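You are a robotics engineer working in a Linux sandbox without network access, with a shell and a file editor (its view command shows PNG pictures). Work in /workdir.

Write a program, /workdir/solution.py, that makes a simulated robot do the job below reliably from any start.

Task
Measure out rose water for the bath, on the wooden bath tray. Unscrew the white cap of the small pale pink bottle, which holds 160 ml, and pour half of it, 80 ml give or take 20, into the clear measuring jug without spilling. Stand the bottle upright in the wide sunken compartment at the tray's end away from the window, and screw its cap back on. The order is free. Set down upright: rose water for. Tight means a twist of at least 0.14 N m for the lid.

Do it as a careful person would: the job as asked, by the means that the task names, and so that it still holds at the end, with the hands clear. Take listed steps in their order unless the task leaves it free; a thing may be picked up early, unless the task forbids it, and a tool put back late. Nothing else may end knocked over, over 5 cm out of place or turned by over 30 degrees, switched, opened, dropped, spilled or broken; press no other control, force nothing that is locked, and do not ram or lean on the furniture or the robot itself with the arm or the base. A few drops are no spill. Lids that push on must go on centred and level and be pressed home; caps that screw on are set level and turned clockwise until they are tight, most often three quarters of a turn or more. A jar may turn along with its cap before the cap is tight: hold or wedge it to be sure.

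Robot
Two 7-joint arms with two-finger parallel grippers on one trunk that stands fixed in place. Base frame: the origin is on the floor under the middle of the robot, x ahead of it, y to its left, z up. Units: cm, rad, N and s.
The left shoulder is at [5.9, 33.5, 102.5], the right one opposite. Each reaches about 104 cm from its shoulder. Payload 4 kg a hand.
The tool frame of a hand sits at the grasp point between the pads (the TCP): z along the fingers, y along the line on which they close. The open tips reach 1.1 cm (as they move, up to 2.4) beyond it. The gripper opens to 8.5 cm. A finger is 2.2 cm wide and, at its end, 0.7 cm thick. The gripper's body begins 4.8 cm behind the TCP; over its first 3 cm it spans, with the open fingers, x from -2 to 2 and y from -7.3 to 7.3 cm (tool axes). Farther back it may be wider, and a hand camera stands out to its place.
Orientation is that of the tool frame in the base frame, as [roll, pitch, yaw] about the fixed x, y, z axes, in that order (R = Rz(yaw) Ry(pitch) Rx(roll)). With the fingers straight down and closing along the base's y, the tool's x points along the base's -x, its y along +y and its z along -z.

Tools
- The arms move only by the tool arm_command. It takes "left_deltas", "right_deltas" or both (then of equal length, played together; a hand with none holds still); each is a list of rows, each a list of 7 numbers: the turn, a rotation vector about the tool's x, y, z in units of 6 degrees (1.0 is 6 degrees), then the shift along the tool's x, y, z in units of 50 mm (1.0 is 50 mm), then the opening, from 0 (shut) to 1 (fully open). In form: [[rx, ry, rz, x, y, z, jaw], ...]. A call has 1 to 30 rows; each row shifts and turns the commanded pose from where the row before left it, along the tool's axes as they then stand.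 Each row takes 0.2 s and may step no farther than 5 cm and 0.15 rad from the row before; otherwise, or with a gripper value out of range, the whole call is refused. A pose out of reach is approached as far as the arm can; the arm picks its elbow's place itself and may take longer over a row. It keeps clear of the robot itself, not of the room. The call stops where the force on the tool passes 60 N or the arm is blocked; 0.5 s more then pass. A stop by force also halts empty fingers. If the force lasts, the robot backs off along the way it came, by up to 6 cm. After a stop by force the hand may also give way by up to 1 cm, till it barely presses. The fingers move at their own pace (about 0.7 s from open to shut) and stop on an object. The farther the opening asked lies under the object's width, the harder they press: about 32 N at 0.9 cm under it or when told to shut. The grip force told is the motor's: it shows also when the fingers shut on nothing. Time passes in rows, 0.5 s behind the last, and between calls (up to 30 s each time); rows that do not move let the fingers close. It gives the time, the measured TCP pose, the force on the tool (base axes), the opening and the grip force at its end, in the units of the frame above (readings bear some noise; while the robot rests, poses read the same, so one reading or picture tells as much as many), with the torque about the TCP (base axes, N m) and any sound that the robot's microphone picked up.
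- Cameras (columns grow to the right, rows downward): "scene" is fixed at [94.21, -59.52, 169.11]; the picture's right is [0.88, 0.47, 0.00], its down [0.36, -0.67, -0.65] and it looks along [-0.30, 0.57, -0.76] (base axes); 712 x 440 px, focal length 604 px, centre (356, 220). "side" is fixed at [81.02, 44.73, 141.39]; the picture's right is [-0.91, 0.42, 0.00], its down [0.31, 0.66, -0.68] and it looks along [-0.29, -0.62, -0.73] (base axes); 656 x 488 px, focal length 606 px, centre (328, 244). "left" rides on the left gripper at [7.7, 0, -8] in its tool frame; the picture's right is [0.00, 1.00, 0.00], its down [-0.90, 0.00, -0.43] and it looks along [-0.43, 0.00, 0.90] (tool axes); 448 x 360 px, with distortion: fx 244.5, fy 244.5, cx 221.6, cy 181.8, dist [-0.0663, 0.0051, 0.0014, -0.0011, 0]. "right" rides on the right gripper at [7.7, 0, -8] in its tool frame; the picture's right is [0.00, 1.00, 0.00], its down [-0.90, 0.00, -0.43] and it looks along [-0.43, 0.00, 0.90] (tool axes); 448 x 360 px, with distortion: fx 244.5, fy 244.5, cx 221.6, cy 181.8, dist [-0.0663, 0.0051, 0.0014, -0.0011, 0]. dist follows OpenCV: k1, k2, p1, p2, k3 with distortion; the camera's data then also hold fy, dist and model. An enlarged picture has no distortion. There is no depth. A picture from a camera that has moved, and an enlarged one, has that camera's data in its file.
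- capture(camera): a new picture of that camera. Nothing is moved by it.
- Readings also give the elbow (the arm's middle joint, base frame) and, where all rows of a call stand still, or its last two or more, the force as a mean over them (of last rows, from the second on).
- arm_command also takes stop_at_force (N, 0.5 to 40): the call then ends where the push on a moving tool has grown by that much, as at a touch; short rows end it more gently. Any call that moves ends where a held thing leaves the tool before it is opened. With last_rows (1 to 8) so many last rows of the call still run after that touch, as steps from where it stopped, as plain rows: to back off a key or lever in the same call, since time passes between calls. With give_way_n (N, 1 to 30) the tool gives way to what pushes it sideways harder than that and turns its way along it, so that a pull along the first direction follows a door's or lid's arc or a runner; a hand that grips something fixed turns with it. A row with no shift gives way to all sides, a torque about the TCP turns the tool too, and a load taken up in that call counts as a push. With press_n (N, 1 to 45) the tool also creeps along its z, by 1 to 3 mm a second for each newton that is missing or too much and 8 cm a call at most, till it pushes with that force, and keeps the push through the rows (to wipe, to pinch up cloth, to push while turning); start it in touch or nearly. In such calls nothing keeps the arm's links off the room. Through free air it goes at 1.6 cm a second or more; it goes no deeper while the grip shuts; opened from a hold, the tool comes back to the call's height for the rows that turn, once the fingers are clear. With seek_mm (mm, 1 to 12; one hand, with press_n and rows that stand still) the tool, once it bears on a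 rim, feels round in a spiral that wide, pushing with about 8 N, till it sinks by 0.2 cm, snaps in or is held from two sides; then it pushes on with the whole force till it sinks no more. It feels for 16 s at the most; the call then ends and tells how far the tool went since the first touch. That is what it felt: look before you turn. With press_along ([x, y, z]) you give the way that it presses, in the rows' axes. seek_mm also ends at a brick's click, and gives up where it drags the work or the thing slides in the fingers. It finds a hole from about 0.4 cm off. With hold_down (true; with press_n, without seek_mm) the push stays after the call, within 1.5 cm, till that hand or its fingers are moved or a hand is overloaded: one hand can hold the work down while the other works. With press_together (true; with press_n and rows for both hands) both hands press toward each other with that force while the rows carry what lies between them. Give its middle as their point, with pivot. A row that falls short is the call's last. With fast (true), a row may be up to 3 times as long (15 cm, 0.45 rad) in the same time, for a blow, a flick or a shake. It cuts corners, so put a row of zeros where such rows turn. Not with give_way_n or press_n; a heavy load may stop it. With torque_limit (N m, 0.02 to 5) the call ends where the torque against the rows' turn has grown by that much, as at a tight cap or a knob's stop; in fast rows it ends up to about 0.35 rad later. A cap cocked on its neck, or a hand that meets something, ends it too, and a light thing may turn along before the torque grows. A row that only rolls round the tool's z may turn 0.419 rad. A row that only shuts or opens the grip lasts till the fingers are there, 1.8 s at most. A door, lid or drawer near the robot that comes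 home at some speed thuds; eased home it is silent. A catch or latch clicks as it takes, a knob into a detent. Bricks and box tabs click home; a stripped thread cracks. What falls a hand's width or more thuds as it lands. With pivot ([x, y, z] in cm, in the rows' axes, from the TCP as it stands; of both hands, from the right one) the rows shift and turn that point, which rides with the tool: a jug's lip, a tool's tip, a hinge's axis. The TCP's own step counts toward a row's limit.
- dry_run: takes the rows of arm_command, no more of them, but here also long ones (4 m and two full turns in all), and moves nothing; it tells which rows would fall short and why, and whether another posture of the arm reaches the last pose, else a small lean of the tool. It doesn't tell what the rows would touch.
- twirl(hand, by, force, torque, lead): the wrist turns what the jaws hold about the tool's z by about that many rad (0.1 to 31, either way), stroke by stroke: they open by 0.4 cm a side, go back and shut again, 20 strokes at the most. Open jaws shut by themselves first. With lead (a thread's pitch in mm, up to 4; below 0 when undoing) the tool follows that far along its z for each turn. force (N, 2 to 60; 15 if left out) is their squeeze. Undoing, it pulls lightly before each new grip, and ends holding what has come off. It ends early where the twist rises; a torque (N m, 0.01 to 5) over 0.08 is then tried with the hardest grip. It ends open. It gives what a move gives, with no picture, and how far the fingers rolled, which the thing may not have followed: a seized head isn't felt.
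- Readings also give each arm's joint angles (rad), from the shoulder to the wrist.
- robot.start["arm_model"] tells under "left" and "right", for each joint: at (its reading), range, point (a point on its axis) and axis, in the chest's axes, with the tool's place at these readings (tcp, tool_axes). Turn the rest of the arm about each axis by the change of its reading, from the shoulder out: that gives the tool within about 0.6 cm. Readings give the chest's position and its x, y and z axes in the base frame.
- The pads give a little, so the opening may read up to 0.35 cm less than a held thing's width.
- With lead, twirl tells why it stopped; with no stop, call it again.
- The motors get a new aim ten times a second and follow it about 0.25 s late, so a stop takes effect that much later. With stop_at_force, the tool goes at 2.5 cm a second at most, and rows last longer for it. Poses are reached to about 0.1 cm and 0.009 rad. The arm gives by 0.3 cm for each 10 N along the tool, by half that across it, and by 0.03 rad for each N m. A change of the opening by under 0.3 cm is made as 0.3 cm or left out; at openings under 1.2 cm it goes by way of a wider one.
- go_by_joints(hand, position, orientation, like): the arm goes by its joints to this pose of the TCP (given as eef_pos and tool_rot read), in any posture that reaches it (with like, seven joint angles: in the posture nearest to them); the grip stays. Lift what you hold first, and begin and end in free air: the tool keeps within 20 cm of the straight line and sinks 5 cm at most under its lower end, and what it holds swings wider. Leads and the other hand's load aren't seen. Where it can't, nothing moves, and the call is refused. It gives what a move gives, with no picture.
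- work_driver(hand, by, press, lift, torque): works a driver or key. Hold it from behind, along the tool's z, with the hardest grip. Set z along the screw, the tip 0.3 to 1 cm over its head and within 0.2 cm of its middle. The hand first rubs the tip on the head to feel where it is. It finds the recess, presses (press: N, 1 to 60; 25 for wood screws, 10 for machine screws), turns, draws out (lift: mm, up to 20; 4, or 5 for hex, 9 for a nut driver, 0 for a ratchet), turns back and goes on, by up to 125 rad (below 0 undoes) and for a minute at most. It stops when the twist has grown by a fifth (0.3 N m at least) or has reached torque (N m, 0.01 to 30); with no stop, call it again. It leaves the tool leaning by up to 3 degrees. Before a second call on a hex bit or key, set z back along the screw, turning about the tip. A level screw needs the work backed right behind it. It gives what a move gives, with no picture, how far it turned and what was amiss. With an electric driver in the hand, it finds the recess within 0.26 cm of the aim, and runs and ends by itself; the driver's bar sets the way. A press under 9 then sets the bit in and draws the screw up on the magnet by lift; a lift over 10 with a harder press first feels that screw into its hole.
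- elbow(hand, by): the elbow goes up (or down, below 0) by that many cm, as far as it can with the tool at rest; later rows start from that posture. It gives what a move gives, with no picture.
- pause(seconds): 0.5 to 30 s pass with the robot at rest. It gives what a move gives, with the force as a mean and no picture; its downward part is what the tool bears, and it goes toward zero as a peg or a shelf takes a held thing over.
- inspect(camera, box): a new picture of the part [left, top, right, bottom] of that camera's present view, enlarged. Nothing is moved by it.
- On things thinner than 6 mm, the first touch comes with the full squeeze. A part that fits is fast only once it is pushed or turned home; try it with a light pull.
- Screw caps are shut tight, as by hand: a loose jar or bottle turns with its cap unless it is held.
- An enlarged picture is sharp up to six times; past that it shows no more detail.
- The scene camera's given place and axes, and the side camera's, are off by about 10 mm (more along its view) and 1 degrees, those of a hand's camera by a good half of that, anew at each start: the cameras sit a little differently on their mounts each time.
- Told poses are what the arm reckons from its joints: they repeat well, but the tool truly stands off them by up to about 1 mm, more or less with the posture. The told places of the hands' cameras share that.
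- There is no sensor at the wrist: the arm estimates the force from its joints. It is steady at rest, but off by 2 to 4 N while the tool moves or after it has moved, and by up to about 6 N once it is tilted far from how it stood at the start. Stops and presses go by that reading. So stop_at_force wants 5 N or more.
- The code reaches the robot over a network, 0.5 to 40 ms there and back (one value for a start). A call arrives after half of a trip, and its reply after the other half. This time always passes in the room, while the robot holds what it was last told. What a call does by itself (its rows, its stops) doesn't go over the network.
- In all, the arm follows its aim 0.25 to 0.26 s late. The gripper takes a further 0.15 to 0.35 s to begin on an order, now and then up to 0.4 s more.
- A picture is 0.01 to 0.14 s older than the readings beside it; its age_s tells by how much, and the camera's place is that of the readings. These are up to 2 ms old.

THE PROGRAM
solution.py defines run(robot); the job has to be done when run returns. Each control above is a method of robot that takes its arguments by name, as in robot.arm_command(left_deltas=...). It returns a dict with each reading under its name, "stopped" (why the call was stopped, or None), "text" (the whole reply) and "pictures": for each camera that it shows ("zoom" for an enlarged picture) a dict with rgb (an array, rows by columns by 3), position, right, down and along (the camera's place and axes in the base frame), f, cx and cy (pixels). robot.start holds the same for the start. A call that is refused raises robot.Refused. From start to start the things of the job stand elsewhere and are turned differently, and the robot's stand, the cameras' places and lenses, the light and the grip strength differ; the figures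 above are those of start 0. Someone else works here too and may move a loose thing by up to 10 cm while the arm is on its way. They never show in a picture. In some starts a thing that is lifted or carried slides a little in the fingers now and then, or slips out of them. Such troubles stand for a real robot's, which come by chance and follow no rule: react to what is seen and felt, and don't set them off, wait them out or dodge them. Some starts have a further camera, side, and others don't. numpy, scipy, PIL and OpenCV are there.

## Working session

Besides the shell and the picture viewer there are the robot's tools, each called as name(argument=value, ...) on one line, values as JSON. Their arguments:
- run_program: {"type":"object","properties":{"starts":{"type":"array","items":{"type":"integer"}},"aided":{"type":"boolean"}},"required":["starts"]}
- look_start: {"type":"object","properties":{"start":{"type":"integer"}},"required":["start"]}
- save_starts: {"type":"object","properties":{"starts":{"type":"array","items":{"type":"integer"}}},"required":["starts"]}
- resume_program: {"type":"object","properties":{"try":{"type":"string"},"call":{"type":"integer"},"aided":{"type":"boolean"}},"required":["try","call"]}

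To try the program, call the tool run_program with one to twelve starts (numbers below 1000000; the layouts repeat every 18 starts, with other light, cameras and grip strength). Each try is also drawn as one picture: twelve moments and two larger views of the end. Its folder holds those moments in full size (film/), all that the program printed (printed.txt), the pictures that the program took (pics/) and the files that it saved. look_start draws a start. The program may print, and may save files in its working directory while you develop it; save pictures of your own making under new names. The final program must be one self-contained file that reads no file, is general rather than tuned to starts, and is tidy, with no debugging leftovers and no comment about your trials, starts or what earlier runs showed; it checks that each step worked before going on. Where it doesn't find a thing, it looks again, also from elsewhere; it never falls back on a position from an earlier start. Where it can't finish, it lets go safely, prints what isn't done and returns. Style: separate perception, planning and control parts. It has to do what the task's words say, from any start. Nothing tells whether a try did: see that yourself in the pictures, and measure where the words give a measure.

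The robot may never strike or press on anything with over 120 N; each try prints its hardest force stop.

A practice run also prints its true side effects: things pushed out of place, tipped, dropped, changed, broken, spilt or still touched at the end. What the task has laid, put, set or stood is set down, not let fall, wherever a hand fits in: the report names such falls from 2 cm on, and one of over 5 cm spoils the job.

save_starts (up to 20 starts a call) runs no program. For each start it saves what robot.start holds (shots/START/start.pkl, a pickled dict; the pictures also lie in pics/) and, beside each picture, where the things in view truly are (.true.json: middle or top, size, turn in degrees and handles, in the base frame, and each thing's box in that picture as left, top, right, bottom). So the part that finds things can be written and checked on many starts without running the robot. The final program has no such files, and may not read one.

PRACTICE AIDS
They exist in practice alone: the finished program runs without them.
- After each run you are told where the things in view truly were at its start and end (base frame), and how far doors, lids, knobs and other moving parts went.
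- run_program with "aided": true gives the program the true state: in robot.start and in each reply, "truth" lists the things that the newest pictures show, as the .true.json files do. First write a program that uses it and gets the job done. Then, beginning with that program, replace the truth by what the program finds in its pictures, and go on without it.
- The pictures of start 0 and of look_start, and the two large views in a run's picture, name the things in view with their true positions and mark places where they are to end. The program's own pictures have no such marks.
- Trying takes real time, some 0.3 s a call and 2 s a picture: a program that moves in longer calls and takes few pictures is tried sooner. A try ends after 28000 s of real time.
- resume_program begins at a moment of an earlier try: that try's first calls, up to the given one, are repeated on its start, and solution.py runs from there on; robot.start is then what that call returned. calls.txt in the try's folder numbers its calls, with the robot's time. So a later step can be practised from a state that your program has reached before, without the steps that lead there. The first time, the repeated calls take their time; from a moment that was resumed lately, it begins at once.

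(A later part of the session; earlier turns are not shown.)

```bash
cd /workdir && wc -l dev/sol.py && sed -n 1,420p dev/sol.py
```

```text
989 dev/sol.py
"""Pours half of the rose water into the measuring jug and stands the closed bottle in the tray's end compartment.

The right hand holds the bottle from the side and the left hand works the cap from above. Things are found by
matching their outlines in the hand cameras' pictures. Units: cm, rad, N and ml; places are in the base frame.
"""

from dataclasses import dataclass, field, replace

import cv2
import numpy as np
from scipy.optimize import least_squares
from scipy.spatial.transform import Rotation

UP = np.array([0.0, 0.0, 1.0])

# The job
POUR_ML = 80.0
GOOD_ENOUGH_ML = 10.0
CAP_TORQUE = 0.3

# The bottle; heights are counted from its foot
BOTTLE_RADIUS = 2.4
LABEL_TOP = 9.0
RING_HEIGHT = 13.0
LIP_HEIGHT = 14.8
CAP_HEIGHT = 15.1
BORE_HEIGHTS = (0.3, 9.6, 10.3, 12.6, LIP_HEIGHT)
BORE_RADII = (2.26, 2.26, 2.2, 1.0, 1.0)
BODY_WIDTHS = (4.3, 4.95)
CAP_WIDTHS = (2.3, 3.1)

# The jug and the tray
JUG_HEIGHT = 11.6
JUG_RADIUS = 4.75
BOARD_HEIGHT = 1.8
COMPARTMENT_HALF_LENGTH = 3.6
COMPARTMENT_HALF_WIDTH = 8.5

# The hands
FULL_OPENING = 8.5
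CAMERA_PLACE = np.array([7.7, 0.0, -8.0])
CAMERA_SIGHT = np.array([-0.43, 0.0, 0.903])
GRIP_HEIGHT = 7.7
GRIP_PITCH = np.radians(7)
WORK_AZIMUTH = np.radians(30)
BODY_OPENING = 6.6
CAP_OPENING = 4.8


class Unfinished(Exception):
    """A step failed and could not be put right."""


def unit(vectors):
    return vectors / (np.linalg.norm(vectors, axis=-1, keepdims=True) + 1e-12)


def turn(vector):
    return Rotation.from_rotvec(vector).as_matrix()


def heading(azimuth):
    return np.array([np.cos(azimuth), np.sin(azimuth), 0.0])


def flat(vector):
    return vector * np.array([1.0, 1.0, 0.0])


# ======================================================================================================
# Perception
# ======================================================================================================


class View:
    """One picture with its camera; `mount` corrects the told place (cm and rad, in the camera's axes)."""

    def __init__(self, picture, mount=np.zeros(6)):
        self.rgb = picture["rgb"]
        self.focal = np.array([picture["f"], picture.get("fy", picture["f"])])
        self.centre = np.array([picture["cx"], picture["cy"]]) - 0.5
        self.dist = np.array(picture.get("dist", np.zeros(5)), float)
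        self.told_position = np.array(picture["position"], float)
        told = np.column_stack([picture["right"], picture["down"], picture["along"]])
        self.told_axes = Rotation.from_matrix(told).as_matrix()
        self.remount(mount)
        self._slopes = {}

    def remount(self, mount):
        self.position = self.told_position + self.told_axes @ mount[:3]
        self.axes = self.told_axes @ turn(mount[3:])

    def project(self, points):
        local = (points - self.position) @ self.axes
        depth = np.maximum(local[..., 2], 0.5)
        x, y = local[..., 0] / depth, local[..., 1] / depth
        k1, k2, p1, p2, _ = self.dist
        r2 = np.minimum(x * x + y * y, 2.5)
        gain = 1 + k1 * r2 + k2 * r2 * r2
        bent = np.stack([x * gain + 2 * p1 * x * y + p2 * (r2 + 2 * x * x),
                         y * gain + p1 * (r2 + 2 * y * y) + 2 * p2 * x * y], -1)
        return bent * self.focal + self.centre

    def camera_rays(self, pixels):
        matrix = np.array([[self.focal[0], 0, self.centre[0]], [0, self.focal[1], self.centre[1]], [0, 0, 1]])
        ideal = cv2.undistortPoints(np.asarray(pixels, float).reshape(-1, 1, 2), matrix, self.dist)[:, 0]
        return unit(np.column_stack([ideal, np.ones(len(ideal))]))

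    def slopes(self, blur):
        """Change of log colour across one blur width: rows x columns x (3 along u, 3 along v)."""
        if blur not in self._slopes:
            floor = np.float32(0.08 * np.percentile(self.rgb, 95) + 0.1)
            image = cv2.GaussianBlur(np.log(self.rgb.astype(np.float32) + floor), (0, 0), blur)
            along_v, along_u = np.gradient(image, axis=(0, 1))
            self._slopes[blur] = np.concatenate([along_u, along_v], -1) * np.float32(2.5 * np.hypot(blur, 0.7))
        return self._slopes[blur]

    def edge_support(self, points, tangents, sides, blur, knee):
        """0 to 1 for each outline point. sides: 1 if the line's left is brighter, -1 if darker, 0 if either."""
        pixels = self.project(points)
        ahead = unit(self.project(points + 0.02 * tangents) - pixels).astype(np.float32)
        slopes = sample(self.slopes(blur), pixels)
        across = slopes[..., :3] * ahead[..., 1:] - slopes[..., 3:] * ahead[..., :1]
        along = slopes[..., :3] * ahead[..., :1] + slopes[..., 3:] * ahead[..., 1:]
        step = np.where(sides == 0, np.sqrt((across ** 2).mean(-1)), sides * across.mean(-1))
        step = np.maximum(step - np.sqrt((along ** 2).mean(-1)), 0)
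        return step / (step + knee)


def sample(image, pixels):
    """Bilinear values at the pixels; zero outside the picture."""
    rows, columns = image.shape[:2]
    u, v = pixels[..., 0], pixels[..., 1]
    inside = (u >= 0) & (v >= 0) & (u < columns - 1) & (v < rows - 1)
    u, v = np.where(inside, u, 0), np.where(inside, v, 0)
    i, j = v.astype(int), u.astype(int)
    a, b = (v - i).astype(np.float32)[..., None], (u - j).astype(np.float32)[..., None]
    top = image[i, j] * (1 - b) + image[i, j + 1] * b
    bottom = image[i + 1, j] * (1 - b) + image[i + 1, j + 1] * b
    return (top * (1 - a) + bottom * a) * inside[..., None]


def landmarks(view):
    """Rays to the picture's distinct spots and their descriptors, leaving out the hand's own open fingers."""
    grey = cv2.cvtColor(view.rgb, cv2.COLOR_RGB2GRAY).astype(np.float32)
    grey = (255 * np.sqrt(grey / (np.percentile(grey, 99.5) + 1)).clip(0, 1)).astype(np.uint8)
    rows, columns = grey.shape
    mask = np.full(grey.shape, 255, np.uint8)
    finger = np.array([[0, 0.75], [0.245, 0.54], [0.37, 0.6], [0.335, 1], [0, 1]])
    for corners in (finger, finger * [-1, 1] + [1, 0]):
        cv2.fillPoly(mask, [np.int32(corners * [columns, rows])], 0)
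    mask[int(0.93 * rows):] = 0
    detector = cv2.SIFT_create(1500, contrastThreshold=0.012, enable_precise_upscale=True)
    spots, descriptors = detector.detectAndCompute(grey, mask)
    if len(spots) < 2:
        return None
    rays = view.camera_rays([spot.pt for spot in spots])
    return rays, np.sqrt(descriptors / descriptors.sum(1, keepdims=True))


def ray_gap(first, second, first_rays, second_rays):
    """The angle by which each pair of rays from two views misses each other."""
    baseline = second.position - first.position
    second_rays = second_rays @ second.axes.T
    first_normals, second_normals = np.cross(baseline, first_rays @ first.axes.T), np.cross(baseline, second_rays)
    size = np.sqrt((first_normals ** 2).sum(1) + (second_normals ** 2).sum(1)) + 1e-9
    return (first_normals * second_rays).sum(1) / size


def calibrate_mount(views):
    """How a hand camera truly sits on its mount: rays to the same spots must meet. Corrects the views too."""
    seen = [(view, *marks) for view in views if (marks := landmarks(view))]
    pairs = []
    for index, (first, first_rays, first_marks) in enumerate(seen):
        for second, second_rays, second_marks in seen[:index]:
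            likeness = first_marks @ second_marks.T
            partner = likeness.argmax(1)
            unlike = np.sqrt(np.maximum(2 - 2 * np.partition(likeness, -2, axis=1)[:, -2:], 0))
            good = (likeness.argmax(0)[partner] == np.arange(len(partner))) & (unlike[:, 1] < 0.85 * unlike[:, 0])
            good &= np.abs(ray_gap(first, second, first_rays, second_rays[partner])) < 0.06
            pairs.append((first, second, first_rays[good], second_rays[partner[good]]))
    spread = np.array([1, 1, 1, 0.02, 0.02, 0.02])

    def residuals(mount, noise):
        for view in views:
            view.remount(mount)
        gaps = np.concatenate([ray_gap(*pair) for pair in pairs] + [np.zeros(1)]) / noise
        return np.concatenate([np.sign(gaps) * np.sqrt(np.log1p(gaps ** 2)), mount / spread])

    mount = np.zeros(6)
    for noise in (0.02, 0.008, 0.003, 0.0015):
        mount = least_squares(residuals, mount, args=(noise,), x_scale=spread).x
    for view in views:
        view.remount(mount)
    return mount


@dataclass
class RoundOutline:
    """The outline of a round thing; a guess is the point of its axis at height 0.

    arcs: (height, radius, first and last degree from the side that faces the eye, points, side)
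    walls: (lower height and radius, upper height and radius, points, side)
    knee: the step in log brightness that counts as half an edge
    enough: the support from which the thing counts as seen
    lean: the turn from upright to how it stands
    """

    arcs: list
    walls: list
    knee: float
    enough: float
    lean: np.ndarray = field(default_factory=lambda: np.eye(3))

    def __call__(self, guesses, eye):
        sight = (eye - guesses) @ self.lean
        distance = np.linalg.norm(sight[:, :2], axis=1, keepdims=True) + 1e-6
        front = (flat(sight) / distance)[:, None]
        flank = np.cross(UP, front)
        points, tangents, sides = [], [], []

        def add(height, radius, angle, forward, rise, spread, side):
            outward = np.cos(angle)[..., None] * front + np.sin(angle)[..., None] * flank
            points.append(height[..., None] * UP + radius[..., None] * outward)
            tangents.append(forward * np.cross(UP, outward) + rise * UP + spread * outward)
            sides.append(np.full(len(height), side))

        for height, radius, first, last, count, side in self.arcs:
            angle = np.radians(spaced(first, last, count))
            add(np.full(count, height), np.full(count, radius), angle[None], 1, 0, 0, side)
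        for (low, low_radius), (high, high_radius), count, side in self.walls:
            flare = (high_radius - low_radius) / (high - low)
            height, radius = spaced(low, high, count), spaced(low_radius, high_radius, count)
            angle = np.arccos(np.clip((radius + flare * (sight[:, 2:] - height)) / distance, -1, 1))
            for sense in (1, -1):
                add(height, radius, sense * angle, 0, sense, sense * flare, side)
        points, tangents = (np.concatenate(vectors, 1) @ self.lean.T for vectors in (points, tangents))
        return guesses[:, None] + points, tangents, np.concatenate(sides)


@dataclass
class StraightOutline:
    """The outline of a level thing with straight edges; a guess is its origin and its yaw.

    edges: (degrees that it faces, distance from the origin, first and last cm along it, points, side,
            its height as seen from within, and as seen from without)
    """

    edges: list
    knee: float
    enough: float

    def __call__(self, guesses, eye):
        points, tangents, sides = [], [], []
        for facing, distance, first, last, count, side, from_within, from_without in self.edges:
            yaw = guesses[:, 3] + np.radians(facing)
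            outward = np.column_stack([np.cos(yaw), np.sin(yaw), np.zeros(len(yaw))])
            forward = np.cross(UP, outward)[:, None]
            middle = guesses[:, :3] + distance * outward
            outside = ((eye - middle) * outward).sum(1, keepdims=True) > 0
            middle = middle + UP * np.where(outside, from_without, from_within)
            points.append(middle[:, None] + spaced(first, last, count)[:, None] * forward)
            tangents.append(np.repeat(forward, count, 1))
            sides.append(np.full(count, side))
        return np.concatenate(points, 1), np.concatenate(tangents, 1), np.concatenate(sides)


# The tray's origin is the middle of the compartment's floor; the jug's is its foot; the cap's is its top.
TRAY_RIM = [(-90, 11.45, -8.5, 20, 16, -1, 2.5, -1), (90, 11.45, -20, 8.5, 16, -1, 2.5, -1),
            (180, 8.7, -11.4, 11.4, 16, -1, 2.5, -1)]
TRAY_BARS = [(180, 7.55, -10, 10, 10, -1, 2.5, 2.5), (180, 5.2, -9, 9, 10, 1, 2.5, 2.5),
             (180, 4.1, -9, 9, 10, -1, 2.5, 2.5)]
TRAY_AFAR = StraightOutline(TRAY_RIM, knee=0.4, enough=0.42)
TRAY = StraightOutline(TRAY_RIM + TRAY_BARS, knee=0.3, enough=0.38)
JUG = RoundOutline([(JUG_HEIGHT, JUG_RADIUS, 0, 360, 32, 0), (0.2, 3.8, -80, 80, 12, 1)],
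                   [((0.5, 3.85), (11.4, JUG_RADIUS), 10, 0)], knee=0.15, enough=0.42)
CAP_AFAR = RoundOutline([(0, 1.38, 90, 270, 14, 1), (-1.6, 1.4, -80, 80, 10, 1)],
                        [((-1.5, 1.4), (-0.1, 1.4), 2, 1)], knee=0.25, enough=0.48)
CAP = RoundOutline([(-0.03, 1.35, 95, 265, 16, 0), (-1.6, 1.36, -80, 80, 14, 0)],
                   [((-1.5, 1.38), (-0.15, 1.38), 8, 0)], knee=0.15, enough=0.48)
RING = RoundOutline([(-0.1, 1.39, -85, 85, 20, 1), (0.05, 1.39, 85, 125, 4, 1), (0.05, 1.39, -125, -85, 4, 1),
                     (0.1, 1.13, -75, 75, 12, -1)], [], knee=0.15, enough=0.35)


def spaced(first, last, count):
    return first + (last - first) * (np.arange(count) + 0.5) / count


def lattice(counts):
    """All whole-number points that lie no farther from zero than the counts."""
    lines = [np.arange(-count, count + 1.0) for count in np.floor(np.asarray(counts) + 1e-6)]
    return np.stack(np.meshgrid(*lines, indexing="ij"), -1).reshape(-1, len(lines))


def support(views, outline, guesses, blur):
    """The mean edge support of each guess over all views."""
    scores = np.zeros(len(guesses))
    for first in range(0, len(guesses), 1500):
        part = slice(first, first + 1500)
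        for view in views:
            scores[part] += view.edge_support(*outline(guesses[part], view.position), blur, outline.knee).mean(1)
    return scores / len(views)


def search(views, outline, centre, reach, grain, axes, blurs=(2, 1)):
    """The best supported place of an outline in a box, or None if even that is too weak.

    The box has the half sizes `reach` along `axes`. Guesses are spread over it in the steps that are the columns
    of `grain`; the leading ones then climb to their summits, in a blurred picture first and a sharp one last.
    """
    def score(cells, blur):
        offsets = cells @ grain.T
        inside = (np.abs(offsets) <= np.add(reach, 1e-6)).all(1)
        scores = np.full(len(cells), -1.0)
        scores[inside] = support(views, outline, centre + offsets[inside] @ axes.T, blur)
        return scores

    def climb(cell, size, blur):
        moves = lattice(np.ones(len(cell)))
        for stride in size / np.array([1, 2, 4, 8]):
            for _ in range(8):
                scores = score(cell + stride * moves, blur)
                if scores.max() <= scores[len(moves) // 2]:
                    break
                cell = cell + stride * moves[scores.argmax()]
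        return cell, scores.max()

    cells = lattice(np.abs(np.linalg.inv(grain)) @ reach)
    coarse = score(cells, blurs[0])
    summits = []
    while len(summits) < 6 and coarse.max() >= 0:
        cell = cells[coarse.argmax()]
        coarse[(np.abs(cells - cell) <= 2).all(1)] = -1
        summits.append(climb(climb(cell, 0.5, blurs[0])[0], 0.25, blurs[1]))
    cell, best = max(summits, key=lambda summit: summit[1])
    return centre + axes @ grain @ cell if best >= outline.enough else None


@dataclass
class Tray:
    """The tray's end compartment: the middle of its floor, and the way that the tray runs."""

    centre: np.ndarray
    yaw: float

    @property
    def axes(self):
        return turn(self.yaw * UP)

    def point(self, along, across, height=0.0):
        return self.centre + self.axes @ np.array([along, across, height])

    def local(self, point):
        return (point - self.centre) @ self.axes

    def sunken_at(self, point):
        along, across, _ = np.abs(self.local(point))
        return along < COMPARTMENT_HALF_LENGTH - 1.2 and across < COMPARTMENT_HALF_WIDTH - 1.2

    def floor_under(self, point):
        return self.centre[2] + (0 if abs(self.local(point)[0]) < COMPARTMENT_HALF_LENGTH else BOARD_HEIGHT)


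def find_tray_afar(views):
    """The tray's near end, roughly, anywhere within the arms' reach ahead of the robot."""
    found = search(views, TRAY_AFAR, np.array([66.0, 0, 57, 0]), [24, 24, 4, 0.25],
                   np.diag([1.5, 1.5, 3, 0.08]), np.eye(4), blurs=(4, 2))
    return None if found is None else Tray(found[:3], found[3])


def find_tray(views, rough):
    found = search(views, TRAY, np.append(rough.centre, rough.yaw), [3, 2.1, 3, 0.06],
                   np.diag([0.5, 0.7, 1, 0.03]), np.eye(4))
    return None if found is None else Tray(found[:3], found[3])


def find_jug(views, tray):
    """The foot of the jug, anywhere on the tray's near part."""
    return search(views, JUG, tray.point(12, 0, BOARD_HEIGHT), [18, 12, 0.9], np.diag([0.6, 0.6, 1]), tray.axes)


def find_closed_bottle(views, tray):
    """The foot of the closed bottle, anywhere on the tray's near part."""
    centre = tray.point(10, 0, CAP_HEIGHT + BOARD_HEIGHT / 2)
    top = search(views, CAP_AFAR, centre, [18, 12, 1.5], np.diag([0.5, 0.5, BOARD_HEIGHT / 2]), tray.axes)
    return None if top is None else top - CAP_HEIGHT * UP


def find_close_by(view, outline, expected, reach):
    """A small thing in one close view; `reach` is how far it may be off: away from the eye, sideways and up."""
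    sight = expected - view.position
    distance = np.linalg.norm(sight)
    away = unit(flat(sight))
    axes = np.column_stack([away, np.cross(UP, away), UP])
    along, sideways = sight @ axes / distance, np.array([0.0, 1.0, 0.0])
    fine = 3 * distance / view.focal[0]
    grain = np.column_stack([min(0.7 * fine * distance, 0.6) * along, fine * sideways, fine * np.cross(along, sideways)])
    return search([view], outline, expected, reach, grain, axes, blurs=(2.5, 1))


def find_level(view, foot, highest):
    """How high the liquid stands in the upright bottle, or None: its far edge is an arc with a calm disc under it."""
    heights = np.arange(1.5, highest, 0.05)
    edges = np.array([support([view], RoundOutline([(height, radius, 125, 235, 40, 0)], [], 0.08, 0), foot[None], 1.5)[0]
                      for height, radius in zip(heights, np.interp(heights, BORE_HEIGHTS, BORE_RADII))])
    scores = np.array([edges[i] - edges[i - 28:i - 6].mean() if i >= 28 else 0 for i in range(len(heights))])
    scores[np.abs(heights - LABEL_TOP) < 0.4] = 0
    return heights[scores.argmax()] if scores.max() > 0.4 else None


# ======================================================================================================
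# Planning
# ======================================================================================================


class ArmModel:
    """The kinematics of one arm, used to choose postures and to keep within reach."""

    def __init__(self, start, side):
        model = start["arm_model"][side]
```

```bash
cd /workdir && cat dev/spy.py dev/build.sh dev/data.py dev/show.py; ls runs | tail -30
```

```text
# ---------------------------------------------------------------- development harness (not part of the final file)
import builtins, pickle, time, traceback, sys
np.set_printoptions(precision=2, suppress=True, linewidth=220)
_log = open("log.txt", "w")
def dlog(*a):
    builtins.print(*a, file=_log); _log.flush()
def print(*a):
    dlog("PRINT", *a); builtins.print(*a)
def _truth(reply):
    t = reply.get("truth") or []
    T = {x["name"]: x for x in t}
    out = ""
    for key, name in (("B", "rose water bottle"), ("L", "lid"), ("J", "measuring jug")):
        if name in T: out += f" {key}{T[name]['centre']}t{T[name]['tilt']}y{T[name]['yaw']:.0f}"
    return out
def _where():
    return ">".join(f.name for f in traceback.extract_stack() if f.filename == __file__ or f.filename.endswith("solution.py") if not f.name.startswith(("_", "<")) and f.name not in ("run", "do", "call", "follow", "traced"))
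class Spy:
    def __init__(s, robot):
        s._r = robot; s.n = 0; s.start = robot.start; s.Refused = robot.Refused; s.pic = 0
    def __getattr__(s, name):
        f = getattr(s._r, name)
        def call(**k):
            s.n += 1
            try: r = f(**k)
            except Exception as e:
                dlog(s.n, _where(), name, "REFUSED", e); raise
            side = k.get("hand") or k.get("camera") or ("left" if "left_deltas" in k else "right")
            if name in ("capture", "inspect"):
                pickle.dump({**r, "where": _where(), "side": side, "mount": getattr(_job, side).mount if side in ("left", "right") else None, "foot": _job.foot}, open(f"p{s.n:03d}.pkl", "wb"))
                dlog(s.n, _where(), name, side, _truth(r))
            else:
                extra = [l for l in r["text"].split("\n") if not l.startswith(("left_", "right_", "chest", "time", "truth")) and "joints allow" not in l]
                dlog(s.n, f"t{r['time']}", _where(), side, r[side + "_eef_pos"], "w", r[side + "_width"], "F", r[side + "_wrist_force"], "q", np.round(r[side + "_joint angles"], 2), _truth(r), extra if extra else "")
            return r
        return call
_search = search
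def search(views, outline, centre, reach, step, blurs=(2, 1), axes=None):
    name = [k for k, v in globals().items() if v is outline][0]
    enough, outline.enough = outline.enough, -1
    t = time.process_time()
    place = _search(views, outline, centre, reach, step, blurs, axes)
    outline.enough = enough
    score = support(views, outline, place[None], blurs[-1])[0]
    dlog("    search", name, place, "off", place - centre, f"score {score:.2f}", "" if score >= enough else "REJECTED", f"{time.process_time() - t:.1f}s")
    return place if score >= enough else None
_calibrate = calibrate_mount
def calibrate_mount(views):
    m = _calibrate(views); dlog("    mount", m[:3], np.degrees(m[3:])); return m
_find_level = find_level
def find_level(*a):
    v = _find_level(*a); dlog("    level", v); return v
_Job = Job
def Job(robot):
    global _job
    _job = _Job(robot); return _job
_run = run
def run(robot):
    pickle.dump(robot.start, open("p000.pkl", "wb"))
    try: _run(Spy(robot))
    except Exception:
        dlog(traceback.format_exc()); raise
#!/bin/sh
cd /workdir; cat dev/sol.py dev/spy.py > solution.py; python3 -m py_compile solution.py
import sys,pickle,glob,time; sys.path.insert(0,'/workdir/dev')
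import sol
from sol import *
np.set_printoptions(precision=2, suppress=True, linewidth=220)
def items(pattern,where,kind=None):
    for f in sorted(glob.glob(f'/workdir/runs/{pattern}/p[0-9][0-9][0-9].pkl')):
        if f.endswith('p000.pkl'): continue
        d=pickle.load(open(f,'rb'))
        if all(w in d['where'] for w in where.split('&')):
            d['name']=f.split('/')[-2]+':'+f[-7:-4]
            d['view']=View(list(d['pictures'].values())[0],d['mount'])
            d['T']={t['name']:t for t in d.get('truth') or []}
            yield d
def canvas(v,gamma=0.75): return np.ascontiguousarray((255*(v.rgb/255.)**gamma).astype(np.uint8)[...,::-1])
def draw(im,v,O,g,col=(0,255,0)):
    for q in v.project(O(np.array(g,float)[None],v.position)[0][0]):
        if np.abs(q).max()<5000: cv2.circle(im,(int(q[0]*16),int(q[1]*16)),16,col,-1,cv2.LINE_AA,4)
    return im
def grid(ims,cols=3,size=(448,360),out='/tmp/v.png'):
    ims=[cv2.resize(i,size,interpolation=cv2.INTER_AREA) for i in ims]
    while len(ims)%cols: ims.append(0*ims[0])
    cv2.imwrite(out,np.vstack([np.hstack(ims[i:i+cols]) for i in range(0,len(ims),cols)]))
def label(im,t): cv2.putText(im,t,(4,16),0,0.55,(0,255,255),1); return im
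import sys,pickle,cv2,numpy as np
def img(run,n,gamma=0.75):
    d=pickle.load(open(f'/workdir/runs/{run}/p{int(n):03d}.pkl','rb')); p=list(d['pictures'].values())[0]
    im=np.ascontiguousarray((255*(p['rgb']/255.)**gamma).astype(np.uint8)[...,::-1]); im=cv2.resize(im,(448,360))
    cv2.putText(im,f'{run} {n}',(4,14),0,0.45,(0,255,255),1); return im
def grid(ims,cols=3,out='/tmp/v.png'):
    while len(ims)%cols: ims.append(0*ims[0])
    cv2.imwrite(out,np.vstack([np.hstack(ims[i:i+cols]) for i in range(0,len(ims),cols)]))
if __name__=='__main__':
    grid([img(*a.split(':')) for a in sys.argv[1:]])
002_start0
003_start0
004_start0
004_start1
004_start2
004_start4
004_start6
004_start7
005_start0
006_start0
007_start0
008_start0
008_start1
008_start2
008_start3
008_start4
008_start5
008_start6
008_start7
008_start8
009_start0
010_start0
010_start2
011_start1
011_start15
011_start4
011_start7
011_start8
011_start9
```

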